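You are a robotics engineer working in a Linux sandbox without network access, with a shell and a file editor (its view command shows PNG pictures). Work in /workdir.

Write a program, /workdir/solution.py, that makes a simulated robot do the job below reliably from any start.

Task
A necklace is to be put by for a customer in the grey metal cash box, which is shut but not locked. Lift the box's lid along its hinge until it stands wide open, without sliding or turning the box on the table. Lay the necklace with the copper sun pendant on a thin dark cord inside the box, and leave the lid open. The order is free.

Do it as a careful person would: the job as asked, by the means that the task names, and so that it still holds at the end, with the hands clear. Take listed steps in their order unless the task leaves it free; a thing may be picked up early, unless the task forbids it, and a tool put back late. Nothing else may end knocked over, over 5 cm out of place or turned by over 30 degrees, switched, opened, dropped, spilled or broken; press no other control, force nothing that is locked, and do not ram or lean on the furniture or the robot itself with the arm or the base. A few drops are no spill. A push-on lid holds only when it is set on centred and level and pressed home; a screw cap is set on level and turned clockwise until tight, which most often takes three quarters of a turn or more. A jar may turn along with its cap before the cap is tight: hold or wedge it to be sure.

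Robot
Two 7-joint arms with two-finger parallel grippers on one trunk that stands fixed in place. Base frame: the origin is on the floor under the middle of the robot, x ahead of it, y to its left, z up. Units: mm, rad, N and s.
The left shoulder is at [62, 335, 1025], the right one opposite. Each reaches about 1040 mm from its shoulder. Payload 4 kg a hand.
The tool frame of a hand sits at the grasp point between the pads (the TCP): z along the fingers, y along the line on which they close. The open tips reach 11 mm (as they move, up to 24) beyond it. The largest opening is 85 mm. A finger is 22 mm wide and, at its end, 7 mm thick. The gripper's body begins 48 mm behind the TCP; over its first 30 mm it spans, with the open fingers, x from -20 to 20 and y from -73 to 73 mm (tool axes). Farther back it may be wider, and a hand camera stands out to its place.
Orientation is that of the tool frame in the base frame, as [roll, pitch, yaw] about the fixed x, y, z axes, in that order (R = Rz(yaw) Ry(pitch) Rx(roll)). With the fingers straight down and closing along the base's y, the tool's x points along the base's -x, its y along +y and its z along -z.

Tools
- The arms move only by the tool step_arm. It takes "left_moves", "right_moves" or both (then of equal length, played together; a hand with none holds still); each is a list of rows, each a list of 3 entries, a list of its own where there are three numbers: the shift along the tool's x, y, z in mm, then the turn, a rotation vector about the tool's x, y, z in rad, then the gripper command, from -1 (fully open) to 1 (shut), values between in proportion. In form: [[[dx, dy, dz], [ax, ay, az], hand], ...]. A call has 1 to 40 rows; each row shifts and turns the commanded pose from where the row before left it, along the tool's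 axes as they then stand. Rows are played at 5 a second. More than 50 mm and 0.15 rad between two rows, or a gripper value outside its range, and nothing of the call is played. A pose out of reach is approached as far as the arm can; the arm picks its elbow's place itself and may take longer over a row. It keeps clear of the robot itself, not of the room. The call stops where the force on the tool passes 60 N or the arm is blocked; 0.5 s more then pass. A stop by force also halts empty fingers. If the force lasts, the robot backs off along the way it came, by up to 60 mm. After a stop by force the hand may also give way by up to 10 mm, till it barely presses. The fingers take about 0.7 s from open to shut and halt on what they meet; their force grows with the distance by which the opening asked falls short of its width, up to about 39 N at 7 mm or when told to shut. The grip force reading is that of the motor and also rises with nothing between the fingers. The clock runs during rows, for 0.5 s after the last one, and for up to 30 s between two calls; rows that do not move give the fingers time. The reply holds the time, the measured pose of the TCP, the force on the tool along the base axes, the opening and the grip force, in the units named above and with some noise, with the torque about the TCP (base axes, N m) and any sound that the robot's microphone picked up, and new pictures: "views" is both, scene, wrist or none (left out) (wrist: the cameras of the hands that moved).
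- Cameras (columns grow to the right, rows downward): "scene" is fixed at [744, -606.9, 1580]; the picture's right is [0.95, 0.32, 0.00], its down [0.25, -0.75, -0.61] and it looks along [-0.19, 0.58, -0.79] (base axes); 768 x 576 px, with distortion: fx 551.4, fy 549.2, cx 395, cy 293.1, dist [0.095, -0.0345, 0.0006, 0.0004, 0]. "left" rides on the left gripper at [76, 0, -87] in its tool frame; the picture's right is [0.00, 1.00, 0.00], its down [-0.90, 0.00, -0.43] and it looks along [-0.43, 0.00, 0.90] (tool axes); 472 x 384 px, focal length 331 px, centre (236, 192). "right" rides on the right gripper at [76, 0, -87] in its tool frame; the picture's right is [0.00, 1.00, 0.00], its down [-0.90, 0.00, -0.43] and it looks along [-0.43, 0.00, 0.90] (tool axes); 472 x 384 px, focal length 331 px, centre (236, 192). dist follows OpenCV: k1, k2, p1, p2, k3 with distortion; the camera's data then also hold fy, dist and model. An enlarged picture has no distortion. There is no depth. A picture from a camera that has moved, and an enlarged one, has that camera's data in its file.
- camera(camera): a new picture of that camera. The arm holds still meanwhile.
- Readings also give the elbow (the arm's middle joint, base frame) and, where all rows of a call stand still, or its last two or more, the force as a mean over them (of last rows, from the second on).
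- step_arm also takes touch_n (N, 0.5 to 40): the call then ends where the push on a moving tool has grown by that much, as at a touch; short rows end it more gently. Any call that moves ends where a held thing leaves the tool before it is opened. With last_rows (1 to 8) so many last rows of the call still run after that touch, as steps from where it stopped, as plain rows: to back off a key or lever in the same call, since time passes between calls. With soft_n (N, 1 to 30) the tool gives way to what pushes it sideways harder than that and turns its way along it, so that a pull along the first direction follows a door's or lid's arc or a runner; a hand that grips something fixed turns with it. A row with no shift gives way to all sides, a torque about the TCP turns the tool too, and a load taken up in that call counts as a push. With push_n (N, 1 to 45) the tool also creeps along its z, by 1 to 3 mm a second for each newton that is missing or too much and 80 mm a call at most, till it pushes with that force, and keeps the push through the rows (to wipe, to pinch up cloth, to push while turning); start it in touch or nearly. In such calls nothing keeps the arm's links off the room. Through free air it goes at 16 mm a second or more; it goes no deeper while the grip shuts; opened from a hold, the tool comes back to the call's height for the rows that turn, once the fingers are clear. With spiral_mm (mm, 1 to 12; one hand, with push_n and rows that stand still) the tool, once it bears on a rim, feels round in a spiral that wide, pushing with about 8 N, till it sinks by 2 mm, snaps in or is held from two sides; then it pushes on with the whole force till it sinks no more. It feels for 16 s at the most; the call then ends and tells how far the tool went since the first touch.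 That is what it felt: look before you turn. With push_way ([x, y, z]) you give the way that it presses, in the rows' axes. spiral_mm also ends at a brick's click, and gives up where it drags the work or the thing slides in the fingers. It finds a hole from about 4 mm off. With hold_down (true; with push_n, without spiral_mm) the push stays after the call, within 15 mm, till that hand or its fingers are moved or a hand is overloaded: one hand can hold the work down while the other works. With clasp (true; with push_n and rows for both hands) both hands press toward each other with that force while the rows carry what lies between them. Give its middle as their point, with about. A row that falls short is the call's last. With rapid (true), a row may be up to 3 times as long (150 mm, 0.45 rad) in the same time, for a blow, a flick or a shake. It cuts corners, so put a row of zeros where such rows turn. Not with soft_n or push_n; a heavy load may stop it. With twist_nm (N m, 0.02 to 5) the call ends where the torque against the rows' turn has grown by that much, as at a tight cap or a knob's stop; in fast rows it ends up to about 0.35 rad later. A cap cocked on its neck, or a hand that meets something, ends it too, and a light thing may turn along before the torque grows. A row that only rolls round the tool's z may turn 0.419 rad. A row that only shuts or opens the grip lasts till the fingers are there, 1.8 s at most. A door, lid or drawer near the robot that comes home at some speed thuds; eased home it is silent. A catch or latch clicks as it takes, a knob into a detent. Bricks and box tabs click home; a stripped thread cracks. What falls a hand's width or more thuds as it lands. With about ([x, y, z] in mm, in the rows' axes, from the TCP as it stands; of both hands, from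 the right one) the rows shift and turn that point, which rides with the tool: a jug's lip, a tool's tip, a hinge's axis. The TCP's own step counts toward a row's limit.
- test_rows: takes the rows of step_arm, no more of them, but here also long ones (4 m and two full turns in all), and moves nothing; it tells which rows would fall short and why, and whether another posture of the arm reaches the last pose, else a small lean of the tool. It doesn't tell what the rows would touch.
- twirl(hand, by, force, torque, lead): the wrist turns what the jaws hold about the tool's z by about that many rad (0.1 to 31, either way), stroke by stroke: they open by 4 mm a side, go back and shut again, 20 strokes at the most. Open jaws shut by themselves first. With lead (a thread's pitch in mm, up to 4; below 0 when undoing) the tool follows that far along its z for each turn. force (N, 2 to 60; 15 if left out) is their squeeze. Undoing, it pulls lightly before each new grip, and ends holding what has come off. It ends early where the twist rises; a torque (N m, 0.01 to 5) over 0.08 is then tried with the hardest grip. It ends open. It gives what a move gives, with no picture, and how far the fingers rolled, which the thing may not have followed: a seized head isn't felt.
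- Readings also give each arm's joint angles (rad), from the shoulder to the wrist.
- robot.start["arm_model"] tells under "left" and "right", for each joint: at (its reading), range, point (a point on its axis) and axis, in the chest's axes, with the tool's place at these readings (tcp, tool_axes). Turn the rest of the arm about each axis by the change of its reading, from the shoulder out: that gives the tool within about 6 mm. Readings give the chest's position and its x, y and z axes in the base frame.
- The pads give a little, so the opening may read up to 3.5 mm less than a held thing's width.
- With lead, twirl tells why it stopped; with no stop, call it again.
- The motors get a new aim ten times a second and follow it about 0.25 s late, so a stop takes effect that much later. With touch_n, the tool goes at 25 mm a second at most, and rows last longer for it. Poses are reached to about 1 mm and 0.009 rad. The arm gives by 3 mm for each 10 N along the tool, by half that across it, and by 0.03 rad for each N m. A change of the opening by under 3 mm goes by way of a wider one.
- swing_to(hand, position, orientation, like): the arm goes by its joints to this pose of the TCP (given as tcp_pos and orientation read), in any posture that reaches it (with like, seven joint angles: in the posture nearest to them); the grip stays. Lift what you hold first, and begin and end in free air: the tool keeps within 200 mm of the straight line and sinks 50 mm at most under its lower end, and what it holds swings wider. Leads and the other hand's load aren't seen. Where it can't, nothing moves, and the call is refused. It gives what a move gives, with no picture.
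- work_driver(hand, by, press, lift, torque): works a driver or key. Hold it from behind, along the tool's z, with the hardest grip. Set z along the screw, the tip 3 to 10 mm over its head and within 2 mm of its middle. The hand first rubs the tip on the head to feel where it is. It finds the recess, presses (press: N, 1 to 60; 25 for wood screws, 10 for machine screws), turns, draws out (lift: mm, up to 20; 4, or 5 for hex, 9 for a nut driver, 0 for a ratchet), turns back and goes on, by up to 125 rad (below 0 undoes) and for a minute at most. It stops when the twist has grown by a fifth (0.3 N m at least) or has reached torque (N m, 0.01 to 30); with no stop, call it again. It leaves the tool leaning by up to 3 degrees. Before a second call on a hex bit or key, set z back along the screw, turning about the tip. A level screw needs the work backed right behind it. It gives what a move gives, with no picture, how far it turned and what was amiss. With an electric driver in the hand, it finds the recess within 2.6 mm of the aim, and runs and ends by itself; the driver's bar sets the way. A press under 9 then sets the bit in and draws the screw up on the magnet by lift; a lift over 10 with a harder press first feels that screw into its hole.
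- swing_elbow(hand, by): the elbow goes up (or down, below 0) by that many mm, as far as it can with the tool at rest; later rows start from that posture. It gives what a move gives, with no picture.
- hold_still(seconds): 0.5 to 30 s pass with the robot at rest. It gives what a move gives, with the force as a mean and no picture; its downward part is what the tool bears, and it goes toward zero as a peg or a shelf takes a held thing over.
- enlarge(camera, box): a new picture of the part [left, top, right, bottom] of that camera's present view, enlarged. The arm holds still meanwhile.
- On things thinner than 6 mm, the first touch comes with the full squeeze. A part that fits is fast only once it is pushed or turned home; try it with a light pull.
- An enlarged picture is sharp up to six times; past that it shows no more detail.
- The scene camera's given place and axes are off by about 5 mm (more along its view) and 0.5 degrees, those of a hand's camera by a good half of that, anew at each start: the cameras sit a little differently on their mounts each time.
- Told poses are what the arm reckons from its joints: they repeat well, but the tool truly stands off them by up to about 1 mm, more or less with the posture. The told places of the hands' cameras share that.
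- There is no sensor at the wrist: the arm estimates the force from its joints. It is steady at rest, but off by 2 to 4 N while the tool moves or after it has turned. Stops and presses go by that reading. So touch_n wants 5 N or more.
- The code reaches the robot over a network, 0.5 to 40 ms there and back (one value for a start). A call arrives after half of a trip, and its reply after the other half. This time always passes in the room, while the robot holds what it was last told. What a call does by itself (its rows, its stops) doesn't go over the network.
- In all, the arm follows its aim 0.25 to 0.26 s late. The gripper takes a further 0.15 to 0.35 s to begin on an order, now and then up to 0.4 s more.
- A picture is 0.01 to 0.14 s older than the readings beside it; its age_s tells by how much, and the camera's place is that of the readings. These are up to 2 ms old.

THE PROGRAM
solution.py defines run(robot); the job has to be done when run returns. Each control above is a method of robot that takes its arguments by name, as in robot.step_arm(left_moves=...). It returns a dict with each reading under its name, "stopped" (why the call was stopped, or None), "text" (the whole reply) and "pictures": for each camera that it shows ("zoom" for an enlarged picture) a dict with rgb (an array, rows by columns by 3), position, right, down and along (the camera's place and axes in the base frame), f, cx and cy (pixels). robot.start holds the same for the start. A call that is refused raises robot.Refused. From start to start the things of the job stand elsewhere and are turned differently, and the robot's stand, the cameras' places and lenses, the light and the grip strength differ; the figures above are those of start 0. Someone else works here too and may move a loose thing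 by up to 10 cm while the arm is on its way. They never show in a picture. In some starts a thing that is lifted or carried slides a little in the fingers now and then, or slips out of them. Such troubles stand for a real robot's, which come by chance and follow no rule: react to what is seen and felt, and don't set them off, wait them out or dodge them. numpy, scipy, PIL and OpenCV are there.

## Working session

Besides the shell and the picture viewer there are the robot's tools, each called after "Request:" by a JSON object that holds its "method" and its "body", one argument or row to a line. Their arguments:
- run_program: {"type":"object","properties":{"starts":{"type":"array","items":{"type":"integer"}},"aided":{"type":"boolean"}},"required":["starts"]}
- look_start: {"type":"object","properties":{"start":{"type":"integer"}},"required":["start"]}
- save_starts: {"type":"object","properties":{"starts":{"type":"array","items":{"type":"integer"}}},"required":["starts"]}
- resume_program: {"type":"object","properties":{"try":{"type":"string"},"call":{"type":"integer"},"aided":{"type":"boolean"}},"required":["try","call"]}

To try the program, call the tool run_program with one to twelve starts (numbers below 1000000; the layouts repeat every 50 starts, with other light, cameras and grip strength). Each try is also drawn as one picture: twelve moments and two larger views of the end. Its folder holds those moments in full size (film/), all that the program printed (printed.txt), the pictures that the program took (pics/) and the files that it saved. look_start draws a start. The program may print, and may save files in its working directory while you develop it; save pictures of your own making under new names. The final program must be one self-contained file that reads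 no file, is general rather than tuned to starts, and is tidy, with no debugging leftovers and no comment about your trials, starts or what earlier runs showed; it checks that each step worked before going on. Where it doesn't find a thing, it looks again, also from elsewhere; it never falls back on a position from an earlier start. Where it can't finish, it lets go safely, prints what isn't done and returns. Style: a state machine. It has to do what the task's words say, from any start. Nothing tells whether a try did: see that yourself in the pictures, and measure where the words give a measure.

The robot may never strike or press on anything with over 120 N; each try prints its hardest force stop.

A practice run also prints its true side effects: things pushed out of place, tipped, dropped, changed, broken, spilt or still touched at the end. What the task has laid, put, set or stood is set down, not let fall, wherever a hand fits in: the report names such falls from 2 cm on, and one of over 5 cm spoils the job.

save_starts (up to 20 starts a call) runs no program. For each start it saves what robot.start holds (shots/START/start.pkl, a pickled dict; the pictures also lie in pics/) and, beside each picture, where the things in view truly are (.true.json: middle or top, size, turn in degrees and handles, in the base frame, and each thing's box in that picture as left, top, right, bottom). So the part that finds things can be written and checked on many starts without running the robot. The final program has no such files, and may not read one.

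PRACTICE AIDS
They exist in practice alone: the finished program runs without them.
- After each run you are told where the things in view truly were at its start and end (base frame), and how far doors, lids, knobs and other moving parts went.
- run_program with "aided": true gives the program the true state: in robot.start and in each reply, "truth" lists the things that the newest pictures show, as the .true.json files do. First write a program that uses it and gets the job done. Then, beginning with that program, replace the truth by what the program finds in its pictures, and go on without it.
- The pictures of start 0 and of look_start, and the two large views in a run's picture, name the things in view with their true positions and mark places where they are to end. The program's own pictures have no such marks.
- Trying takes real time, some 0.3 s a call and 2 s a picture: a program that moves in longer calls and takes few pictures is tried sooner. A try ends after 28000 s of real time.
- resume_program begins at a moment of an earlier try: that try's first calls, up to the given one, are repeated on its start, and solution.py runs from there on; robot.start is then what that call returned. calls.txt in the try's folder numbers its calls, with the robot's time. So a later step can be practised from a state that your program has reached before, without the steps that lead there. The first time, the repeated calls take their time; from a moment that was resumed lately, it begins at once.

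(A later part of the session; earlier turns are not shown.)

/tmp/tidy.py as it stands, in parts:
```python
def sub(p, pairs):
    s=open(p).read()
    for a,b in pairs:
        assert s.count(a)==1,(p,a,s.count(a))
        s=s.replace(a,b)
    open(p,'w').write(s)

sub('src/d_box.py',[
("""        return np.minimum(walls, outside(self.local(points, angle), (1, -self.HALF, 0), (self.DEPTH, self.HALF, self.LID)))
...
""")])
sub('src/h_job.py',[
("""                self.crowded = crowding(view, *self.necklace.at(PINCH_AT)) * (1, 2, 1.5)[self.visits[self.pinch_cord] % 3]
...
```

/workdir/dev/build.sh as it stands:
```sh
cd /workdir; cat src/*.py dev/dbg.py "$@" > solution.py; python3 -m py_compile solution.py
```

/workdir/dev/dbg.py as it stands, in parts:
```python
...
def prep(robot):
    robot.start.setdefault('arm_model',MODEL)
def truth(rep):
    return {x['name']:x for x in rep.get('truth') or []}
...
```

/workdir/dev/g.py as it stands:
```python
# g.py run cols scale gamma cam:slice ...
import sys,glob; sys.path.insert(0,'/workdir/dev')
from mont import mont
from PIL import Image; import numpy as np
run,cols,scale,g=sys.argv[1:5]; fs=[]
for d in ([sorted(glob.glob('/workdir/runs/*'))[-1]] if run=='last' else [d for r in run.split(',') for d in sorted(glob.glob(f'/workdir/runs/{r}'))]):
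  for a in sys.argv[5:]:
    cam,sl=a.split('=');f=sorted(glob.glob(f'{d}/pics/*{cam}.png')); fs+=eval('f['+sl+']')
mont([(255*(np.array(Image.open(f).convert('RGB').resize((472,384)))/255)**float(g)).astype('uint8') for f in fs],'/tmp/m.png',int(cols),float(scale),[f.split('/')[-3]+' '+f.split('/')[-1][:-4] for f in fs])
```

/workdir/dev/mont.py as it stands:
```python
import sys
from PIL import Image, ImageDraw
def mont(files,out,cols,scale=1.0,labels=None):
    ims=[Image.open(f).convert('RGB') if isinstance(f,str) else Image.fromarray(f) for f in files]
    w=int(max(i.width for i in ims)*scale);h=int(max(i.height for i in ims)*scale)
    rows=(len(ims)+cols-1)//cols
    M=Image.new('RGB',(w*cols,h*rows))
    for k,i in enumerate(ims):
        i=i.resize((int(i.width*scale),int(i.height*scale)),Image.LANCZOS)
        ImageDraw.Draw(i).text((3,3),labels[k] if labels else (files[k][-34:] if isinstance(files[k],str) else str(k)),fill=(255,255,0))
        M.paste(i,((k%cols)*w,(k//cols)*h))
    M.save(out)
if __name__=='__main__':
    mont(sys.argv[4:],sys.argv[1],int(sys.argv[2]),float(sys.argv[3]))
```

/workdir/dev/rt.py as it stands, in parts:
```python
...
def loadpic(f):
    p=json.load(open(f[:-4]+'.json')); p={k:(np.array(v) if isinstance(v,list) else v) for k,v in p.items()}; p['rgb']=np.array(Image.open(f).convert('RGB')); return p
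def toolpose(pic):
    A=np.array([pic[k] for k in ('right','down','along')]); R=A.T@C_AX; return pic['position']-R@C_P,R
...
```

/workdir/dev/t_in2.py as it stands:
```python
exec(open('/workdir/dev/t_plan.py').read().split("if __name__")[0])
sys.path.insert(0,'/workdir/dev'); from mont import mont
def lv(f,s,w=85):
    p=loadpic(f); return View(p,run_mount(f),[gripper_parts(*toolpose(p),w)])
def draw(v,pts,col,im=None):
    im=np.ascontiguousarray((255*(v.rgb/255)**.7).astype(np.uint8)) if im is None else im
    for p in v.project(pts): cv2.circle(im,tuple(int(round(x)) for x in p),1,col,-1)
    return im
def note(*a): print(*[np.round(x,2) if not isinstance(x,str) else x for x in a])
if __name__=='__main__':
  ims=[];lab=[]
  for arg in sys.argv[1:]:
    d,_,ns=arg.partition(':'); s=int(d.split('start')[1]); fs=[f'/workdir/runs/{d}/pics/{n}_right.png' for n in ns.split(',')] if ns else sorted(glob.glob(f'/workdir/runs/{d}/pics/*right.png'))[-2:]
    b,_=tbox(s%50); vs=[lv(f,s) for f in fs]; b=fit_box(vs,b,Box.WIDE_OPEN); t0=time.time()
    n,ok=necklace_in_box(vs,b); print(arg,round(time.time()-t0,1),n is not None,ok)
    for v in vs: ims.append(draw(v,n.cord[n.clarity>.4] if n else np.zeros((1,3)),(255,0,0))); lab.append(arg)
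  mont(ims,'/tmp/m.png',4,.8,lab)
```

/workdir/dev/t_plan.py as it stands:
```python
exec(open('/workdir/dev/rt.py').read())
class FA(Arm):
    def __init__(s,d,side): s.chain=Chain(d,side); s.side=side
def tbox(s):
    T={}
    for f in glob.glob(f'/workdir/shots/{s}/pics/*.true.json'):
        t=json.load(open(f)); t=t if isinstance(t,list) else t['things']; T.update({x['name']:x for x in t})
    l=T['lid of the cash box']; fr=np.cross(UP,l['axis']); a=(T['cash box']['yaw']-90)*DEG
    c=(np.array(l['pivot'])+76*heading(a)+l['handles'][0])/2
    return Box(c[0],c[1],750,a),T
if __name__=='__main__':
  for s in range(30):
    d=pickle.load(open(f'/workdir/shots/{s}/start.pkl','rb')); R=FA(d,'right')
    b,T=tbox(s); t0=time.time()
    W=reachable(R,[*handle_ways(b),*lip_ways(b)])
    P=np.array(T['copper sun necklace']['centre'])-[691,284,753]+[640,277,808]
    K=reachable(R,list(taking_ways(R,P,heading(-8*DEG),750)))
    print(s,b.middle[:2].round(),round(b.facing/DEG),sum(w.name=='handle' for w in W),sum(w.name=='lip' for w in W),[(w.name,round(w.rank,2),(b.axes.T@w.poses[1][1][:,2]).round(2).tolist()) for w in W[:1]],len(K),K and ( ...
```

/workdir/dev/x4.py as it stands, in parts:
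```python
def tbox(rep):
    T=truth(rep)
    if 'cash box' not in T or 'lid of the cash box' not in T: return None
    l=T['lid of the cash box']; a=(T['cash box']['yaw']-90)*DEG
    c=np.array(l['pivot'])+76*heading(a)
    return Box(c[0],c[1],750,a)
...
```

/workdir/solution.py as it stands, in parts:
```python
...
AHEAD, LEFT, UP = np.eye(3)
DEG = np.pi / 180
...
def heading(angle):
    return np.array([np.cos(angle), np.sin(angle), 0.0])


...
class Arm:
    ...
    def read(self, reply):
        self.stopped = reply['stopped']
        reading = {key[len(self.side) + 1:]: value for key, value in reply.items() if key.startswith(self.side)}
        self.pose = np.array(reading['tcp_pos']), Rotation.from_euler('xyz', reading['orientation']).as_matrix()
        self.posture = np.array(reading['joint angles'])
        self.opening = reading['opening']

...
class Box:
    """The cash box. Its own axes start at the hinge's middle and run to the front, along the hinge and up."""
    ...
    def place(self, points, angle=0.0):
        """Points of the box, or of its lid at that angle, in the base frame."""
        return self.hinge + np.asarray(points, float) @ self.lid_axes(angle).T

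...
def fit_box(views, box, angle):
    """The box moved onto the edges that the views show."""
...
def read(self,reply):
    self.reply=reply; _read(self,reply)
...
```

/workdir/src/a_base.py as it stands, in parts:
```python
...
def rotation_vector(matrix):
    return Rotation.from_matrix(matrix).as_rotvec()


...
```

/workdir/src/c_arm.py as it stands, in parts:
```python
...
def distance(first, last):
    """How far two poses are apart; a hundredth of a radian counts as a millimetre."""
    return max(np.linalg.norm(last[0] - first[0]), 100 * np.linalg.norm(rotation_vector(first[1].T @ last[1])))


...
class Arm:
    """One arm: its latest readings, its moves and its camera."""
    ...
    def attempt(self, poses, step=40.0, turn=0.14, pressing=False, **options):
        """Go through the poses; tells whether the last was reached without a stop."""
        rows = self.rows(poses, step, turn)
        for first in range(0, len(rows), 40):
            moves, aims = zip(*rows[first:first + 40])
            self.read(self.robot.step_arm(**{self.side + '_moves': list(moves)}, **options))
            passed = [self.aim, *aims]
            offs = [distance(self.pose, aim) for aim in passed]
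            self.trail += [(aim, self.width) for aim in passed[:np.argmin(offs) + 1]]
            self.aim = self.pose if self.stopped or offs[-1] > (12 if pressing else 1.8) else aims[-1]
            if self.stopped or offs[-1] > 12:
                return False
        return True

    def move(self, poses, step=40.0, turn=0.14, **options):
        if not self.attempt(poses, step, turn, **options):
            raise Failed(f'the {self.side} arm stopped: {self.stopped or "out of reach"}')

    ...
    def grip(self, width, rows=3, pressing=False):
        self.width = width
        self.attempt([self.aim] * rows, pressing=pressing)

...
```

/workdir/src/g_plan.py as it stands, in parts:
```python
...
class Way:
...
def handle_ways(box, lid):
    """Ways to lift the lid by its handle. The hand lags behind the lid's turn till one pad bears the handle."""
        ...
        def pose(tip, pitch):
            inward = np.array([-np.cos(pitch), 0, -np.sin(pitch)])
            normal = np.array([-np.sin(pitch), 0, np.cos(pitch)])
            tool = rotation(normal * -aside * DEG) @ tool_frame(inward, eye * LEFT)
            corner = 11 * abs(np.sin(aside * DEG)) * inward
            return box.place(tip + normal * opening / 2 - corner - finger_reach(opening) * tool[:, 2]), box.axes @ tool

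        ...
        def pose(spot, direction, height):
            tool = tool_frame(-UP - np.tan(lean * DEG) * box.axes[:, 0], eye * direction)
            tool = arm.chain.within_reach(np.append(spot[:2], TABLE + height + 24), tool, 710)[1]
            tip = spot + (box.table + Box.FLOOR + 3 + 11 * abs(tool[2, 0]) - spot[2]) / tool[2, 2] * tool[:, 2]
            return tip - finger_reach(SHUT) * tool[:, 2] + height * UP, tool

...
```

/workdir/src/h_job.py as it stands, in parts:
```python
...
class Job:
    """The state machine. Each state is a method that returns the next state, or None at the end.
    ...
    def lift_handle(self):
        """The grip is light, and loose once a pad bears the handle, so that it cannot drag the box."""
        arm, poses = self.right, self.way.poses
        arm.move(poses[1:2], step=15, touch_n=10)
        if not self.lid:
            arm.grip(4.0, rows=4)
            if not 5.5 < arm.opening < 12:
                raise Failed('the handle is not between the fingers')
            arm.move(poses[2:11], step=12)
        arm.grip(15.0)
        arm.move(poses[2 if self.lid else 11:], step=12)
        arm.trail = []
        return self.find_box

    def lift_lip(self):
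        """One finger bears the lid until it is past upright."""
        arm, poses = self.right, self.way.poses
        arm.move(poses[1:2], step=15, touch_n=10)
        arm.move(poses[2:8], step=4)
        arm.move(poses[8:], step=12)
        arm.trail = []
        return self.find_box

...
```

```bash
cd /workdir && cp /tmp/solution_064.py solution.py; cat dev/rt.py | cut -c1-170 | head -24; cat > dev/t_hand.py <<'E'
exec(open('/workdir/dev/t_in2.py').read().split("\nif __name__")[0])
from multiprocessing import Pool
TRUE={30:(661,-359,664,-360,75),32:(726,-382,729,-381,106.6),33:(722,-267,725,-267,87),34:(726,-281,729,-281,90),37:(689,-390,692,-392,65),38:(716,-292,719,-293,75),35:(742,-417,740,-419,-47.4)}
def tb(s):
    if s<30: return tbox(s)[0]
    a,b,c,d,y=TRUE[s]; f=(y-90)*DEG; m=(np.array([a+c,b+d,0])/2-3.0*heading(f)); return Box(m[0],m[1],750,f)
def case(d):
    s=int(d.split('start')[1]); fs=sorted(glob.glob(d+'/pics/*right.png'))
    if s%50>=30 and s%50 not in TRUE: return
    t=tb(s%50)
    for i,f in enumerate(fs[:9]):
        p,R=toolpose(loadpic(f))
        if i>2 and np.linalg.norm(p-15*UP+66*R[:,2]-t.place(Box.BAR))<14: return d,t,lv(fs[i-1],s),lv(f,s,26),R
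def one(d):
    c=case(d)
    if not c: return
    d,t,far,near,R=c
    b=fit_box([far],t,0.); j=fit_box([near,far],b,0.); n=fit_box([near],b,0.)
    return d[5:],round(np.arcsin(R[:,2]@t.axes[:,1])/DEG),[((x.middle-t.middle)@t.axes) for x in (b,j,n)]
if __name__=='__main__':
    ds=sorted(d for k in ('042','047','055','063','064','065') for d in glob.glob(f'runs/{k}_*'))
    out=[r for r in Pool(4).map(one,ds) if r]
    for d,a,e in out: print(d,a,np.round([x[0] for x in e],1),np.round(e[1][1:],1))
    E=np.array([e for _,_,e in out]); print(E.mean(0).round(2),E.std(0).round(2))
E
python3 dev/t_hand.py
```

```text
import json,glob,pickle,time,sys,os
exec(''.join(open(f).read() for f in sorted(glob.glob('/workdir/src/*.py'))))
from PIL import Image
np.set_printoptions(suppress=True,precision=2,linewidth=170)
C_AX=np.array([[0,1,0],[-.9025,0,-.4307],[-.4307,0,.9025]]); C_P=np.array([76.5,0,-86.5])
def loadpic(f):
    p=json.load(open(f[:-4]+'.json')); p={k:(np.array(v) if isinstance(v,list) else v) for k,v in p.items()}; p['rgb']=np.array(Image.open(f).convert('RGB')); return p
def toolpose(pic):
    A=np.array([pic[k] for k in ('right','down','along')]); R=A.T@C_AX; return pic['position']-R@C_P,R
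def show_ortho(v,x0,x1,y0,y1,z,res,grid=10):
    X,Y=np.meshgrid(np.arange(x0,x1,res),np.arange(y1,y0,-res))
    im=np.ascontiguousarray(sample(v.rgb,v.project(np.stack([X,Y,X*0+z],-1))).astype(np.uint8))
    if grid:
        for x in range(int(np.ceil(x0/grid))*grid,int(x1),grid):
            for y in range(int(np.ceil(y0/grid))*grid,int(y1),grid): cv2.circle(im,(int((x-x0)/res),int((y1-y)/res)),1,(0,255,255),-1)
            if x%(2*grid)==0: cv2.putText(im,str(x),(int((x-x0)/res)-12,10),0,.4,(255,255,0))
        for y in range(int(np.ceil(y0/grid))*grid,int(y1),grid): cv2.putText(im,str(y),(0,int((y1-y)/res)+4),0,.4,(255,255,0))
    return im
def start_mount(s,side):
    d=pickle.load(open(f'/workdir/shots/{s}/start.pkl','rb'))
    R=Rotation.from_euler('xyz',d[side+'_orientation']).as_matrix();p=np.array(d[side+'_tcp_pos'])
    return fit_mount([(View(d['pictures'][side]),finger_lines(p,R,d[side+'_opening']))])
def note(*a): pass
_M={}
042_start12 45 [-0.8 -0.7 -0.6] [0.4 0. ]
042_start2 -45 [1.4 0.5 0.1] [0.8 0.1]
042_start4 0 [-1.6 -1.5 -1.4] [-0.4 -0.4]
042_start5 0 [0.2 0.4 0.6] [-2.6 -0.2]
042_start6 45 [1.2 1.2 1.1] [0.2 0.3]
047_start1014 -45 [0.9 0.8 0.7] [-1.3 -0.1]
047_start12 45 [-0.5 -0.5 -0.4] [ 0.  -0.5]
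047_start4018 0 [1.3 0.7 0.4] [ 1.1 -0.5]
047_start6020 0 [1.3 0.8 0.4] [1.6 0.1]
047_start8022 -30 [1.1 1.2 1.2] [-0.3  0.7]
047_start9023 -45 [0.9 0.9 0.6] [-0.2  0.6]
055_start10000 -30 [0.8 0.5 0.3] [0.3 0.5]
055_start30003 0 [0.7 0.4 0.2] [ 0.2 -0.4]
055_start40004 -15 [-0.2 -0.   0.1] [ 0.4 -0.2]
055_start50005 0 [ 0.3 -0.5 -1. ] [-0.1  0.1]
055_start80011 -45 [1.2 0.8 0.1] [-1.3  0.4]
063_start30 -30 [2.2 1.1 0.9] [ 1.  -0.9]
063_start32 0 [1.1 0.6 0.5] [-0.6  1.5]
063_start33 45 [1.5 0.9 0.6] [-1.2 -0.1]
063_start34 45 [0.9 0.9 0.9] [ 1. -0.]
063_start37 -15 [0.3 0.6 0.9] [0.6 0.1]
063_start38 -15 [-0.9 -0.4 -0.1] [-0.6  0. ]
064_start200030 -30 [1.6 0.9 0.7] [-0.2  0.1]
064_start210032 0 [-0.  -0.2 -0.3] [ 1.4 -0.6]
064_start220033 46 [1.2 2.  2.2] [-1.6  2. ]
064_start250038 -15 [-0.3  0.   0.4] [-0.8 -0.9]
064_start260002 -45 [1.1 0.7 0.5] [-1.6 -0.5]
064_start270006 45 [-1.5 -0.7 -0.5] [0.1 0.5]
064_start280012 45 [-1.3 -0.9 -0.6] [-0.1 -0.5]
064_start290014 -45 [-2.5 -2.2 -1.6] [-2.3 -0.3]
065_start290014 -45 [-2.1 -1.8 -1.3] [-2.3  0.1]
[[ 0.3  -0.23 -0.1 ]
 [ 0.2  -0.27  0.04]
 [ 0.17  1.34 -0.06]] [[1.18 1.02 0.58]
 [0.93 1.08 0.61]
 [0.82 5.2  0.57]]
```

```bash
cd /workdir && cat > dev/x5.py <<'E'
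_read=Arm.read
def read(self,reply):
    self.reply=reply; _read(self,reply)
Arm.read=read
def run(robot):
    prep(robot); j=Job(robot); arm=j.right; arm.width=26
    j.box=Box(753.8,-467.8,750.9,97.109*DEG)
    way=min(handle_ways(j.box,0.0),key=lambda w:distance(w.poses[1],arm.pose)); poses=way.poses; arm.aim=poses[1]
    def where(tag,goal):
        t=truth(robot.camera(camera='scene'))
        print(tag, np.round((arm.pose[0]-goal[0])@j.box.axes,1),np.round(100*rotation_vector(arm.pose[1]@goal[1].T)@j.box.axes,1),'re' if arm.aim is arm.pose else '', 'F',np.round(np.array(arm.reply['right_force'])@j.box.axes,1), t['cash box']['centre'][:2], [v for k,v in t.get('lid of the cash box',{}).items() if isinstance(v,(int,float))],arm.opening)
    g=poses[1]; where('at',g)
    arm.grip(4.0,rows=4); where('grip',g)
    arm.grip(20.0,rows=4); where('open',g)
    arm.move([g]); where('back',g)
    arm.grip(4.0,rows=4); where('grip',g)
    arm.move(poses[2:4],step=12); where('up',poses[3])
    arm.move(poses[2:0:-1],step=12); where('down',g)
    arm.grip(20.0,rows=4); where('open',g)
E
sh dev/build.sh dev/x5.py; sed -n 14,18p runs/065_start290014/calls.txt
```

```text
14 20.2 s camera
15 20.3 s test_rows
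16 23.2 s step_arm
17 23.2 s camera
18 25.2 s step_arm
```

Request:
{"method": "resume_program", "body": {
  "try": "065_start290014",
  "call": 16,
  "aided": true
}}

```text
start 290014: the program ran to its end; ended at 34 s after 17 calls; force stops 0; side effects: none; picture: runs/066_start290014/film.png
truly, at the start (base frame, mm): lid of the cash box middle [751.0, -465.0, 828.0], turned to -0.0 degrees (shut 0.0, open 100.0); copper sun necklace middle [791.0, 234.0, 753.0], turned -90.0 degrees; cash box middle [750.0, -461.0, 777.0], turned -173.0 degrees; cash box key middle [735.0, -396.0, 785.0], turned to 90.0 degrees (shut 0.0, open 90.0); lapis sun pendant middle [685.0, -77.0, 758.0], turned -90.0 degrees; malachite sun pendant middle [685.0, -22.0, 758.0], turned -90.0 degrees; turquoise shell pendant middle [680.0, 32.0, 757.0], turned -90.0 degrees
truly, at the end (base frame, mm): lid of the cash box middle [750.0, -467.0, 828.0], turned to -0.0 degrees (shut 0.0, open 100.0); copper sun necklace middle [791.0, 234.0, 753.0], turned -90.0 degrees; cash box middle [750.0, -464.0, 777.0], turned -173.0 degrees; cash box key middle [734.0, -398.0, 785.0], turned to 90.0 degrees (shut 0.0, open 90.0); turquoise wrapped pendant middle [922.0, -422.0, 754.0], turned -90.0 degrees; garnet wrapped pendant middle [926.0, -541.0, 754.0], turned -90.0 degrees; rose quartz wrapped pendant middle [920.0, -570.0, 754.0], turned -90.0 degrees; jewellery brush middle [940.0, -340.0, 767.0], turned -90.0 degrees; water jug middle [1010.0, -485.0, 822.0], turned 110.0 degrees; malachite wrapped pendant middle [920.0, -685.0, 754.0], turned -90.0 degrees; beaded ring earring middle [683.0, 305.0, 752.0], turned -90.0 degrees; fluted hoop earring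 middle [686.0, 360.0, 751.0], turned -90.0 degrees; rose quartz earring middle [743.0, 355.0, 754.0], turned -90.0 degrees; wire heart earring middle [733.0, 303.0, 752.0], turned -90.0 degrees; beaded ring earring middle [684.0, 278.0, 752.0], turned -90.0 degrees; box lid middle [995.0, -635.0, 797.0], turned -90.0 degrees
truly, parts that move: lid of the cash box turns from 0 (shut) to 100 (open) degrees: -0 at the start, -0 to 8.5 on the way, -0 at the end; cash box key turns from 0 (shut) to 90 (open) degrees: 90 at the start, 90 to 90 on the way, 90 at the end
at [0.4 0.6 0.2] [-0.3 -0.4  0.3]  F [ 1.1  1.8 -0.3] [750.0, -461.0] [-0.0] 25.5
grip [1.9 0.6 0. ] [ 0.1 -0.3  0.5] re F [ 3.9  3.1 -0.3] [751.0, -462.0] [-0.0] 8.1
open [ 0.9 -0.1  0.1] [ 0.1 -0.3  0.5]  F [ 1.6  1.5 -0.5] [751.0, -462.0] [-0.0] 19.7
back [-0.9 -0.5  0. ] [ 0.4  0.5 -0.4]  F [ 1.7  1.  -1.1] [751.0, -462.0] [-0.0] 19.7
grip [ 1.6 -0.7 -0.7] [-0.1  0.3  0.2] re F [ 4.   0.7 -1.4] [751.0, -462.0] [-0.0] 8.1
up [-0.3  0.7 -1.8] [ 0.4 -0.6 -0.1] re F [ 4.  -0.1 -4.8] [750.0, -464.0] [8.5] 8.1
down [-1.1  0.6  1.8] [0.  0.3 0.1] re F [ 4.1  2.4 -0.9] [750.0, -464.0] [1.4] 8.1
open [-3.5 -0.6  2.4] [-0.7  0.7  0.1] re F [ 1.5  0.2 -0.3] [750.0, -464.0] [-0.0] 19.7
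```

```bash
cd /workdir && python3 - <<'E'
exec(open('/tmp/tidy.py').read().split("sub('src/d_box")[0])
sub('src/h_job.py',[("arm.grip(4.0, rows=4)","arm.grip(4.0, rows=4, pressing=True)"),
("arm.move(poses[2:11], step=12)","arm.move(poses[2:11], step=12, pressing=True)"),
("arm.grip(15.0)","arm.grip(15.0, pressing=True)"),
("arm.move(poses[2:8], step=4)","arm.move(poses[2:8], step=4, pressing=True)")])
sub('src/c_arm.py',[('''        """Go through the poses; tells whether the last was reached without a stop."""
''','''        """Go through the poses; tells whether the last was reached without a stop.

        A hand that ends up pressing on something stands a little off its aim, and keeps that aim.
        """
''')])
E
tail -22 runs/064_start230035/calls.txt | tr '\n' ';'; echo; tail -32 runs/064_start220033/calls.txt | tr '\n' ';'; python3 dev/g.py '064_start230035,064_start220033' 6 0.62 0.6 right=-6: zoom=-3:
```

```text
64 113.7 s enlarge;65 114.5 s step_arm;66 114.6 s test_rows;67 118.9 s step_arm;68 119.7 s step_arm;69 122.9 s step_arm;70 127.4 s step_arm;71 128.9 s step_arm;72 133.7 s step_arm;73 137.0 s step_arm;74 137.8 s step_arm;75 139.4 s step_arm;76 139.4 s camera;77 139.8 s test_rows;78 141.6 s step_arm;79 142.6 s step_arm;80 142.6 s camera;81 143.6 s step_arm;82 150.1 s swing_to;83 151.0 s step_arm;84 151.9 s step_arm;85 151.9 s camera;
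69 127.6 s camera;70 129.3 s step_arm;71 136.4 s swing_to;72 137.1 s step_arm;73 137.8 s step_arm;74 137.8 s camera;75 138.1 s enlarge;76 138.9 s step_arm;77 140.1 s step_arm;78 140.2 s camera;79 140.2 s enlarge;80 141.7 s step_arm;81 141.7 s camera;82 141.8 s enlarge;83 142.6 s step_arm;84 149.4 s swing_to;85 150.2 s step_arm;86 151.0 s step_arm;87 155.8 s step_arm;88 160.7 s step_arm;89 162.7 s step_arm;90 167.3 s step_arm;91 170.5 s step_arm;92 171.2 s step_arm;93 171.2 s test_rows;94 173.3 s step_arm;95 174.0 s step_arm;96 174.0 s camera;97 175.5 s step_arm;98 175.5 s camera;99 177.0 s step_arm;100 177.0 s camera;
```

View /tmp/m.png

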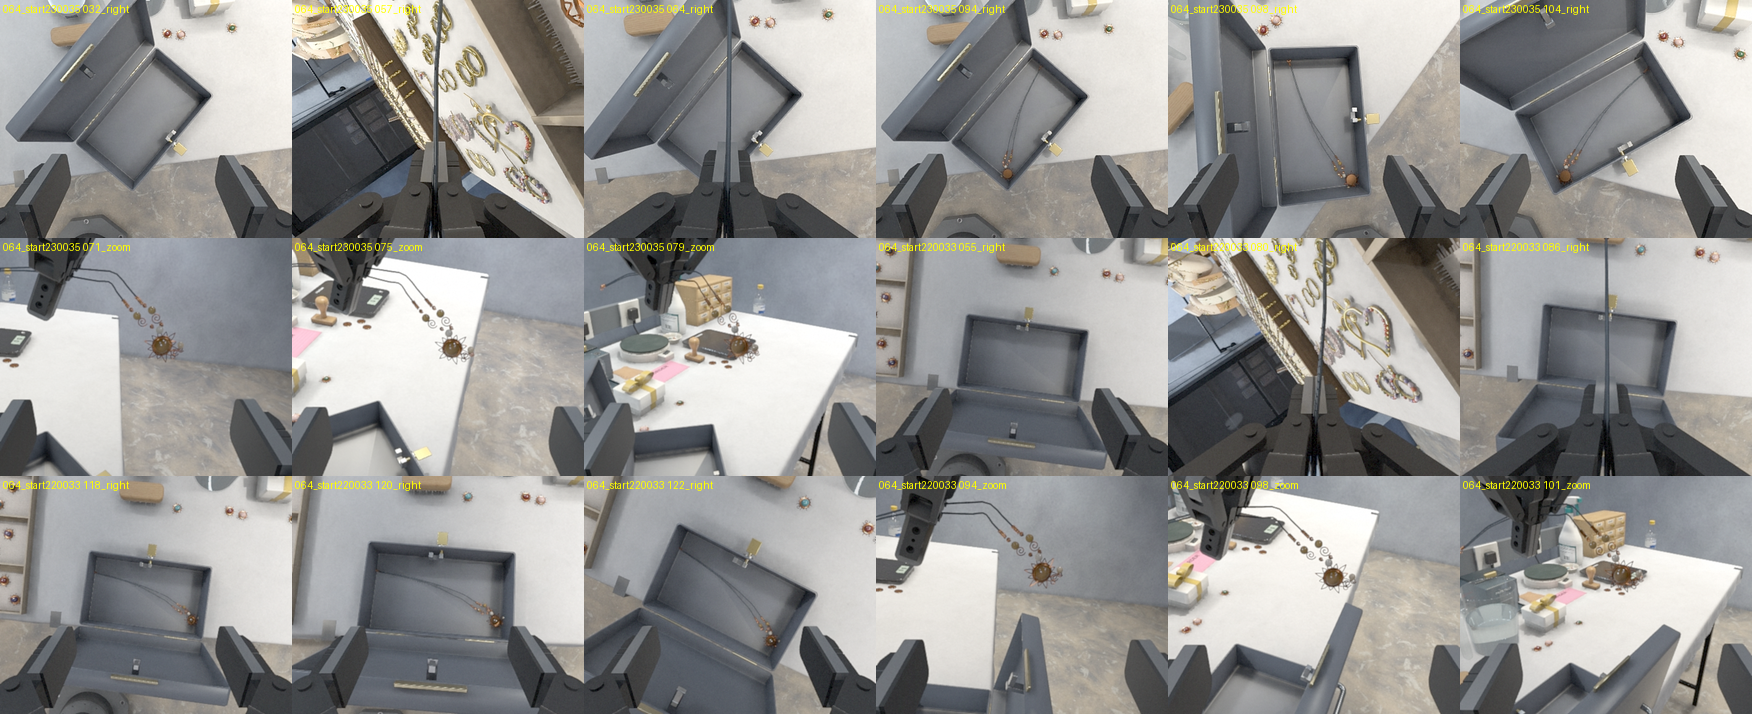

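```bash
cd /workdir && cat src/*.py > solution.py; python3 dev/lint.py; awk 'length>120' solution.py; md5sum solution.py; cp solution.py /tmp/solution_067.py
```

```text
arity solve 249
1399 lines
441a0680066cc091ad9b01ec60465e41  solution.py
```

Request:
{"method": "run_program", "body": {
  "starts": [290014,280012,220033,300004,310023,320011,330019]
}}

```text
start 290014: the program ran to its end; ended at 133 s after 87 calls; force stops 0; side effects: none; picture: runs/067_start290014/film.png
truly, at the start (base frame, mm): lid of the cash box middle [751.0, -465.0, 828.0], turned to -0.0 degrees (shut 0.0, open 100.0); copper sun necklace middle [791.0, 234.0, 753.0], turned -90.0 degrees; cash box middle [750.0, -461.0, 777.0], turned -173.0 degrees; cash box key middle [735.0, -396.0, 785.0], turned to 90.0 degrees (shut 0.0, open 90.0); lapis sun pendant middle [685.0, -77.0, 758.0], turned -90.0 degrees; malachite sun pendant middle [685.0, -22.0, 758.0], turned -90.0 degrees; turquoise shell pendant middle [680.0, 32.0, 757.0], turned -90.0 degrees
truly, at the end (base frame, mm): lid of the cash box middle [764.0, -579.0, 878.0], turned to 100.0 degrees (shut 0.0, open 100.0); copper sun necklace middle [741.0, -444.0, 757.0], turned -99.0 degrees; open cash box top [750.0, -469.0, 753.0], turned -173.0 degrees; cash box middle [750.0, -464.0, 777.0], turned -173.0 degrees; cash box key middle [735.0, -398.0, 785.0], turned to 90.0 degrees (shut 0.0, open 90.0); beaded ring earring middle [683.0, 305.0, 752.0], turned -90.0 degrees; fluted hoop earring middle [686.0, 360.0, 751.0], turned -90.0 degrees; rose quartz earring middle [743.0, 355.0, 754.0], turned -90.0 degrees; wire heart earring middle [733.0, 303.0, 752.0], turned -90.0 degrees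; beaded ring earring middle [684.0, 278.0, 752.0], turned -90.0 degrees; fluted hoop earring middle [688.0, 392.0, 751.0], turned -90.0 degrees; wire heart earring middle [734.0, 268.0, 753.0], turned -90.0 degrees; rose quartz earring middle [736.0, 409.0, 754.0], turned -90.0 degrees; large hoop earring middle [792.0, 337.0, 751.0], turned -90.0 degrees; large hoop earring middle [790.0, 313.0, 751.0], turned -90.0 degrees; oval hoop earring middle [788.0, 278.0, 752.0], turned -90.0 degrees
truly, parts that move: lid of the cash box turns from 0 (shut) to 100 (open) degrees: -0 at the start, -0 to 100 on the way, 100 at the end; cash box key turns from 0 (shut) to 90 (open) degrees: 90 at the start, 90 to 90 on the way, 90 at the end

start 280012: the program ran to its end; ended at 154 s after 100 calls; force stops 0; side effects: none; picture: runs/067_start280012/film.png
truly, at the start (base frame, mm): lid of the cash box middle [752.0, -252.0, 828.0], turned to -0.0 degrees (shut 0.0, open 100.0); copper sun necklace middle [791.0, 284.0, 753.0], turned -90.0 degrees; cash box middle [751.0, -256.0, 777.0], turned -11.0 degrees; turquoise shell pendant middle [680.0, 82.0, 757.0], turned -90.0 degrees; drop charm middle [677.0, 113.0, 756.0], turned -90.0 degrees; green stone pendant middle [681.0, 135.0, 759.0], turned -90.0 degrees; malachite sun pendant middle [685.0, 28.0, 758.0], turned -90.0 degrees; dolphin charm middle [686.0, 103.0, 756.0], turned -90.0 degrees; shell charm middle [702.0, 98.0, 756.0], turned -90.0 degrees; lapis sun pendant middle [685.0, -27.0, 758.0], turned -90.0 degrees; linen liner middle [702.0, 100.0, 753.0], turned -90.0 degrees; seahorse charm middle [709.0, 108.0, 758.0], turned -90.0 degrees; linen liner middle [702.0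, -2.0, 754.0], turned -90.0 degrees; copper sun charm middle [716.0, 85.0, 758.0], turned -90.0 degrees; fish bead middle [726.0, 62.0, 757.0], turned -90.0 degrees; lapis pendant middle [722.0, 132.0, 758.0], turned -90.0 degrees
truly, at the end (base frame, mm): lid of the cash box middle [772.0, -141.0, 878.0], turned to 100.0 degrees (shut 0.0, open 100.0); copper sun necklace middle [741.0, -269.0, 757.0], turned -69.0 degrees; open cash box top [752.0, -250.0, 753.0], turned -11.0 degrees; cash box middle [751.0, -254.0, 777.0], turned -11.0 degrees; cash box key middle [745.0, -322.0, 785.0], turned to 90.0 degrees (shut 0.0, open 90.0); beaded ring earring middle [684.0, 328.0, 752.0], turned -90.0 degrees; beaded ring earring middle [683.0, 355.0, 752.0], turned -90.0 degrees; wire heart earring middle [734.0, 318.0, 753.0], turned -90.0 degrees; wire heart earring middle [733.0, 353.0, 752.0], turned -90.0 degrees; fluted hoop earring middle [686.0, 410.0, 751.0], turned -90.0 degrees; rose quartz earring middle [743.0, 405.0, 754.0], turned -90.0 degrees; oval hoop earring middle [788.0, 328.0, 752.0], turned -90.0 degrees; oval hoop earring middle [791.0, 309.0, 752.0], turned -90.0 degrees; large hoop earring middle [791.0, 363.0, 751.0], turned -90.0 degrees; large hoop earring middle [792.0, 387.0, 751.0], turned -90.0 degrees; copper bangle middle [697.0, 200.0, 756.0], turned -90.0 degrees
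truly, parts that move: lid of the cash box turns from 0 (shut) to 100 (open) degrees: -0 at the start, -0 to 100 on the way, 100 at the end; cash box key turns from 0 (shut) to 90 (open) degrees: 90 at the start, 90 to 90 on the way, 90 at the end
approach_lid: the box is not where it was

start 220033: the program ran to its end; ended at 141 s after 83 calls; force stops 0; side effects: none; picture: runs/067_start220033/film.png
truly, at the start (base frame, mm): lid of the cash box middle [722.0, -267.0, 828.0], turned to -0.0 degrees (shut 0.0, open 100.0); copper sun necklace middle [791.0, 334.0, 753.0], turned -90.0 degrees; cash box middle [725.0, -267.0, 777.0], turned 87.0 degrees; turquoise shell pendant middle [680.0, 132.0, 757.0], turned -90.0 degrees; malachite sun pendant middle [685.0, 78.0, 758.0], turned -90.0 degrees; drop charm middle [677.0, 163.0, 756.0], turned -90.0 degrees; dolphin charm middle [686.0, 153.0, 756.0], turned -90.0 degrees; green stone pendant middle [681.0, 185.0, 759.0], turned -90.0 degrees; lapis sun pendant middle [685.0, 23.0, 758.0], turned -90.0 degrees; shell charm middle [702.0, 148.0, 756.0], turned -90.0 degrees; linen liner middle [702.0, 48.0, 754.0], turned -90.0 degrees; linen liner middle [702.0, 150.0, 753.0], turned -90.0 degrees; seahorse charm middle [709.0, 158.0, 758.0], turned -90.0 degrees; copper sun charm middle [716.0, 135.0, 758.0], turned -90.0 degrees; fish bead middle [726.0, 112.0, 757.0], turned -90.0 degrees; garnet sun pendant middle [725.0, 50.0, 758.0], turned -90.0 degrees
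truly, at the end (base frame, mm): lid of the cash box middle [608.0, -262.0, 878.0], turned to 100.0 degrees (shut 0.0, open 100.0); copper sun necklace middle [695.0, -274.0, 757.0], turned -19.0 degrees; open cash box top [719.0, -268.0, 753.0], turned 87.0 degrees; cash box middle [724.0, -268.0, 777.0], turned 87.0 degrees; cash box key middle [791.0, -265.0, 785.0], turned to 90.0 degrees (shut 0.0, open 90.0); beaded ring earring middle [684.0, 378.0, 752.0], turned -90.0 degrees; wire heart earring middle [734.0, 368.0, 753.0], turned -90.0 degrees; copper bangle middle [697.0, 250.0, 756.0], turned -90.0 degrees; beaded ring earring middle [683.0, 405.0, 752.0], turned -90.0 degrees; linen liner middle [702.0, 252.0, 754.0], turned -90.0 degrees; wide plain copper ring middle [777.0, 251.0, 765.0], turned -90.0 degrees; wire heart earring middle [733.0, 403.0, 752.0], turned -90.0 degrees; jasper copper ring middle [790.0, 275.0, 757.0], turned -90.0 degrees; oval hoop earring middle [791.0, 359.0, 752.0], turned -90.0 degrees; oval hoop earring middle [788.0, 378.0, 752.0], turned -90.0 degrees; rose quartz earring middle [743.0, 455.0, 754.0], turned -90.0 degrees
truly, parts that move: lid of the cash box turns from 0 (shut) to 100 (open) degrees: -0 at the start, -0 to 100 on the way, 100 at the end; cash box key turns from 0 (shut) to 90 (open) degrees: 90 at the start, 90 to 90 on the way, 90 at the end

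start 300004: the program ran to its end; ended at 150 s after 84 calls; force stops 0; side effects: none; picture: runs/067_start300004/film.png
truly, at the start (base frame, mm): lid of the cash box middle [647.0, -345.0, 828.0], turned to -0.0 degrees (shut 0.0, open 100.0); copper sun necklace middle [691.0, 284.0, 753.0], turned -90.0 degrees; cash box middle [650.0, -347.0, 777.0], turned 55.0 degrees; turquoise shell pendant middle [580.0, 82.0, 757.0], turned -90.0 degrees; malachite sun pendant middle [585.0, 28.0, 758.0], turned -90.0 degrees; drop charm middle [577.0, 113.0, 756.0], turned -90.0 degrees; dolphin charm middle [586.0, 103.0, 756.0], turned -90.0 degrees; green stone pendant middle [581.0, 135.0, 759.0], turned -90.0 degrees; shell charm middle [602.0, 98.0, 756.0], turned -90.0 degrees; lapis sun pendant middle [585.0, -27.0, 758.0], turned -90.0 degrees; linen liner middle [602.0, 100.0, 753.0], turned -90.0 degrees; seahorse charm middle [609.0, 108.0, 758.0], turned -90.0 degrees; copper sun charm middle [616.0, 86.0, 758.0], turned -90.0 degrees; linen liner middle [602.0, -2.0, 754.0], turned -90.0 degrees; fish bead middle [626.0, 62.0, 757.0], turned -90.0 degrees; lapis pendant middle [622.0, 132.0, 758.0], turned -90.0 degrees
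truly, at the end (base frame, mm): lid of the cash box middle [554.0, -279.0, 878.0], turned to 100.0 degrees (shut 0.0, open 100.0); copper sun necklace middle [625.0, -344.0, 757.0], turned -53.0 degrees; open cash box top [645.0, -344.0, 753.0], turned 55.0 degrees; cash box middle [649.0, -346.0, 777.0], turned 55.0 degrees; cash box key middle [708.0, -379.0, 785.0], turned to 90.0 degrees (shut 0.0, open 90.0); oval hoop earring middle [688.0, 328.0, 752.0], turned -90.0 degrees; oval hoop earring middle [691.0, 309.0, 752.0], turned -90.0 degrees; large hoop earring middle [690.0, 363.0, 751.0], turned -90.0 degrees; oblong hoop earring middle [723.0, 329.0, 751.0], turned -90.0 degrees; thick hoop earring middle [726.0, 360.0, 752.0], turned -90.0 degrees; oblong hoop earring middle [726.0, 314.0, 751.0], turned -90.0 degrees; wire heart earring middle [634.0, 318.0, 753.0], turned -90.0 degrees; thick hoop earring middle [719.0, 380.0, 752.0], turned -90.0 degrees; large hoop earring middle [692.0, 387.0, 751.0], turned -90.0 degrees; wire heart earring middle [633.0, 353.0, 752.0], turned -90.0 degrees; round hoop earring middle [751.0, 358.0, 752.0], turned -90.0 degrees
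truly, parts that move: lid of the cash box turns from 0 (shut) to 100 (open) degrees: -0 at the start, -0 to 100 on the way, 100 at the end; cash box key turns from 0 (shut) to 90 (open) degrees: 90 at the start, 90 to 90 on the way, 90 at the end

start 310023: the program ran to its end; ended at 151 s after 90 calls; force stops 0; side effects: none; picture: runs/067_start310023/film.png
truly, at the start (base frame, mm): lid of the cash box middle [772.0, -343.0, 828.0], turned to -0.0 degrees (shut 0.0, open 100.0); copper sun necklace middle [791.0, 284.0, 753.0], turned -90.0 degrees; cash box middle [775.0, -342.0, 777.0], turned 108.0 degrees; turquoise shell pendant middle [680.0, 82.0, 757.0], turned -90.0 degrees; drop charm middle [677.0, 113.0, 756.0], turned -90.0 degrees; green stone pendant middle [681.0, 135.0, 759.0], turned -90.0 degrees; dolphin charm middle [686.0, 103.0, 756.0], turned -90.0 degrees; malachite sun pendant middle [685.0, 28.0, 758.0], turned -90.0 degrees; shell charm middle [702.0, 98.0, 756.0], turned -90.0 degrees; linen liner middle [702.0, 100.0, 753.0], turned -90.0 degrees; lapis sun pendant middle [685.0, -27.0, 758.0], turned -90.0 degrees; seahorse charm middle [709.0, 108.0, 758.0], turned -90.0 degrees; copper sun charm middle [716.0, 86.0, 758.0], turned -90.0 degrees; linen liner middle [702.0, -2.0, 754.0], turned -90.0 degrees; copper bangle middle [697.0, 200.0, 756.0], turned -90.0 degrees; lapis pendant middle [722.0, 132.0, 758.0], turned -90.0 degrees
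truly, at the end (base frame, mm): lid of the cash box middle [663.0, -376.0, 878.0], turned to 100.0 degrees (shut 0.0, open 100.0); copper sun necklace middle [769.0, -333.0, 757.0], turned -135.0 degrees; open cash box top [769.0, -343.0, 753.0], turned 108.0 degrees; cash box middle [773.0, -341.0, 777.0], turned 108.0 degrees; cash box key middle [835.0, -314.0, 785.0], turned to 90.0 degrees (shut 0.0, open 90.0); jewellery brush middle [940.0, -290.0, 767.0], turned -90.0 degrees; beaded ring earring middle [684.0, 328.0, 752.0], turned -90.0 degrees; beaded ring earring middle [683.0, 355.0, 752.0], turned -90.0 degrees; wire heart earring middle [734.0, 318.0, 753.0], turned -90.0 degrees; wire heart earring middle [733.0, 353.0, 752.0], turned -90.0 degrees; turquoise wrapped pendant middle [922.0, -372.0, 754.0], turned -90.0 degrees; fluted hoop earring middle [686.0, 410.0, 751.0], turned -90.0 degrees; rose quartz earring middle [743.0, 405.0, 754.0], turned -90.0 degrees; oval hoop earring middle [788.0, 328.0, 752.0], turned -90.0 degrees; oval hoop earring middle [791.0, 309.0, 752.0], turned -90.0 degrees; large hoop earring middle [790.0, 363.0, 751.0], turned -90.0 degrees
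truly, parts that move: lid of the cash box turns from 0 (shut) to 100 (open) degrees: -0 at the start, -0 to 100 on the way, 100 at the end; cash box key turns from 0 (shut) to 90 (open) degrees: 90 at the start, 90 to 90 on the way, 90 at the end

start 320011: the program ran to its end; ended at 148 s after 84 calls; force stops 0; side effects: none; picture: runs/067_start320011/film.png
truly, at the start (base frame, mm): lid of the cash box middle [608.0, -419.0, 828.0], turned to -0.0 degrees (shut 0.0, open 100.0); copper sun necklace middle [691.0, 234.0, 753.0], turned -90.0 degrees; cash box middle [611.0, -420.0, 777.0], turned 78.0 degrees; malachite sun pendant middle [585.0, -22.0, 758.0], turned -90.0 degrees; lapis sun pendant middle [585.0, -77.0, 758.0], turned -90.0 degrees; turquoise shell pendant middle [580.0, 32.0, 757.0], turned -90.0 degrees; linen liner middle [602.0, -52.0, 754.0], turned -90.0 degrees; drop charm middle [577.0, 63.0, 756.0], turned -90.0 degrees; dolphin charm middle [586.0, 53.0, 756.0], turned -90.0 degrees; green stone pendant middle [581.0, 85.0, 759.0], turned -90.0 degrees; shell charm middle [602.0, 48.0, 756.0], turned -90.0 degrees; linen liner middle [602.0, 50.0, 753.0], turned -90.0 degrees; garnet sun pendant middle [625.0, -50.0, 758.0], turned -90.0 degrees; copper sun charm middle [616.0, 36.0, 758.0], turned -90.0 degrees; fish bead middle [626.0, 12.0, 757.0], turned -90.0 degrees; seahorse charm middle [609.0, 58.0, 758.0], turned -90.0 degrees
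truly, at the end (base frame, mm): lid of the cash box middle [496.0, -395.0, 878.0], turned to 100.0 degrees (shut 0.0, open 100.0); copper sun necklace middle [574.0, -421.0, 757.0], turned -25.0 degrees; open cash box top [605.0, -418.0, 753.0], turned 78.0 degrees; cash box middle [609.0, -419.0, 777.0], turned 78.0 degrees; cash box key middle [676.0, -427.0, 785.0], turned to 90.0 degrees (shut 0.0, open 90.0); large hoop earring middle [692.0, 337.0, 751.0], turned -90.0 degrees; large hoop earring middle [690.0, 313.0, 751.0], turned -90.0 degrees; thick hoop earring middle [719.0, 330.0, 752.0], turned -90.0 degrees; rose quartz earring middle [643.0, 355.0, 754.0], turned -90.0 degrees; thick hoop earring middle [726.0, 310.0, 752.0], turned -90.0 degrees; oval hoop earring middle [688.0, 278.0, 752.0], turned -90.0 degrees; round hoop earring middle [746.0, 326.0, 752.0], turned -90.0 degrees; wire heart earring middle [633.0, 303.0, 752.0], turned -90.0 degrees; wire heart earring middle [700.0, 395.0, 752.0], turned -90.0 degrees; oblong hoop earring middle [723.0, 279.0, 751.0], turned -90.0 degrees; round hoop earring middle [751.0, 308.0, 752.0], turned -90.0 degrees
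truly, parts that move: lid of the cash box turns from 0 (shut) to 100 (open) degrees: -0 at the start, -0 to 100 on the way, 100 at the end; cash box key turns from 0 (shut) to 90 (open) degrees: 90 at the start, 90 to 90 on the way, 90 at the end

start 330019: the program ran to its end; ended at 222 s after 113 calls; force stops 0; side effects: none; picture: runs/067_start330019/film.png
truly, at the start (base frame, mm): lid of the cash box middle [624.0, -358.0, 828.0], turned to -0.0 degrees (shut 0.0, open 100.0); copper sun necklace middle [691.0, 284.0, 753.0], turned -90.0 degrees; cash box middle [620.0, -358.0, 777.0], turned -94.0 degrees; malachite sun pendant middle [585.0, 28.0, 758.0], turned -90.0 degrees; lapis sun pendant middle [585.0, -27.0, 758.0], turned -90.0 degrees; turquoise shell pendant middle [580.0, 82.0, 757.0], turned -90.0 degrees; linen liner middle [602.0, -2.0, 754.0], turned -90.0 degrees; drop charm middle [577.0, 113.0, 756.0], turned -90.0 degrees; cash box key middle [553.0, -361.0, 785.0], turned to 90.0 degrees (shut 0.0, open 90.0); dolphin charm middle [586.0, 103.0, 756.0], turned -90.0 degrees; green stone pendant middle [581.0, 135.0, 759.0], turned -90.0 degrees; shell charm middle [602.0, 98.0, 756.0], turned -90.0 degrees; garnet sun pendant middle [625.0, 0.0, 758.0], turned -90.0 degrees; linen liner middle [602.0, 100.0, 753.0], turned -90.0 degrees; copper sun charm middle [616.0, 85.0, 758.0], turned -90.0 degrees; fish bead middle [626.0, 62.0, 757.0], turned -90.0 degrees
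truly, at the end (base frame, mm): lid of the cash box middle [750.0, -370.0, 878.0], turned to 100.0 degrees (shut 0.0, open 100.0); copper sun necklace middle [606.0, -363.0, 757.0], turned -18.0 degrees; open cash box top [639.0, -359.0, 753.0], turned -96.0 degrees; cash box middle [634.0, -358.0, 777.0], turned -96.0 degrees; cash box key middle [567.0, -359.0, 785.0], turned to 90.0 degrees (shut 0.0, open 90.0); oval hoop earring middle [688.0, 328.0, 752.0], turned -90.0 degrees; oval hoop earring middle [691.0, 309.0, 752.0], turned -90.0 degrees; large hoop earring middle [691.0, 363.0, 751.0], turned -90.0 degrees; oblong hoop earring middle [723.0, 329.0, 751.0], turned -90.0 degrees; thick hoop earring middle [726.0, 360.0, 752.0], turned -90.0 degrees; oblong hoop earring middle [726.0, 314.0, 751.0], turned -90.0 degrees; wire heart earring middle [634.0, 318.0, 753.0], turned -90.0 degrees; thick hoop earring middle [719.0, 380.0, 752.0], turned -90.0 degrees; large hoop earring middle [692.0, 387.0, 751.0], turned -90.0 degrees; wire heart earring middle [633.0, 353.0, 752.0], turned -90.0 degrees; round hoop earring middle [751.0, 358.0, 752.0], turned -90.0 degrees
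truly, parts that move: lid of the cash box turns from 0 (shut) to 100 (open) degrees: -0 at the start, -0 to 100 on the way, 100 at the end; cash box key turns from 0 (shut) to 90 (open) degrees: 90 at the start, 90 to 90 on the way, 90 at the end
find_box: the box stands 10 mm from where it was
```

```bash
cd /workdir && head -62 runs/067_start330019/calls.txt | sed 's/ s / /' | tr '\n' ';'; ls runs/067_start330019/film | tr '\n' ' '; python3 dev/g.py '067_start330019' 4 0.9 0.7 right=3:11
```

```text
1 0.0 camera;2 0.2 camera;3 0.3 camera;4 0.5 camera;5 2.1 step_arm;6 9.5 swing_to;7 10.3 step_arm;8 11.2 step_arm;9 21.6 swing_to;10 22.4 step_arm;11 23.1 step_arm;12 23.1 camera;13 28.6 swing_to;14 29.8 step_arm;15 31.2 step_arm;16 31.2 camera;17 31.3 test_rows;18 33.8 step_arm;19 37.3 step_arm;20 43.9 step_arm;21 44.6 step_arm;22 45.8 step_arm;23 52.8 swing_to;24 53.5 step_arm;25 54.3 step_arm;26 54.3 camera;27 60.9 swing_to;28 62.2 step_arm;29 63.6 step_arm;30 63.7 camera;31 63.8 test_rows;32 66.2 step_arm;33 69.8 step_arm;34 76.3 step_arm;35 77.1 step_arm;36 78.4 step_arm;37 83.9 swing_to;38 84.6 step_arm;39 85.3 step_arm;40 85.4 camera;41 94.3 swing_to;42 95.6 step_arm;43 96.9 step_arm;44 97.0 camera;45 97.0 test_rows;46 99.6 step_arm;47 103.1 step_arm;48 109.7 step_arm;49 110.4 step_arm;50 111.7 step_arm;51 116.6 swing_to;52 117.3 step_arm;53 118.1 step_arm;54 118.1 camera;55 119.0 step_arm;56 119.1 camera;57 120.4 enlarge;58 121.2 test_rows;59 122.7 step_arm;60 124.0 step_arm;61 124.1 test_rows;62 127.5 step_arm;00_0s.png 01_10s.png 02_34s.png 03_53s.png 04_66s.png 05_94s.png 06_110s.png 07_132s.png 08_149s.png 09_169s.png 10_205s.png 11_222s.png 
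```

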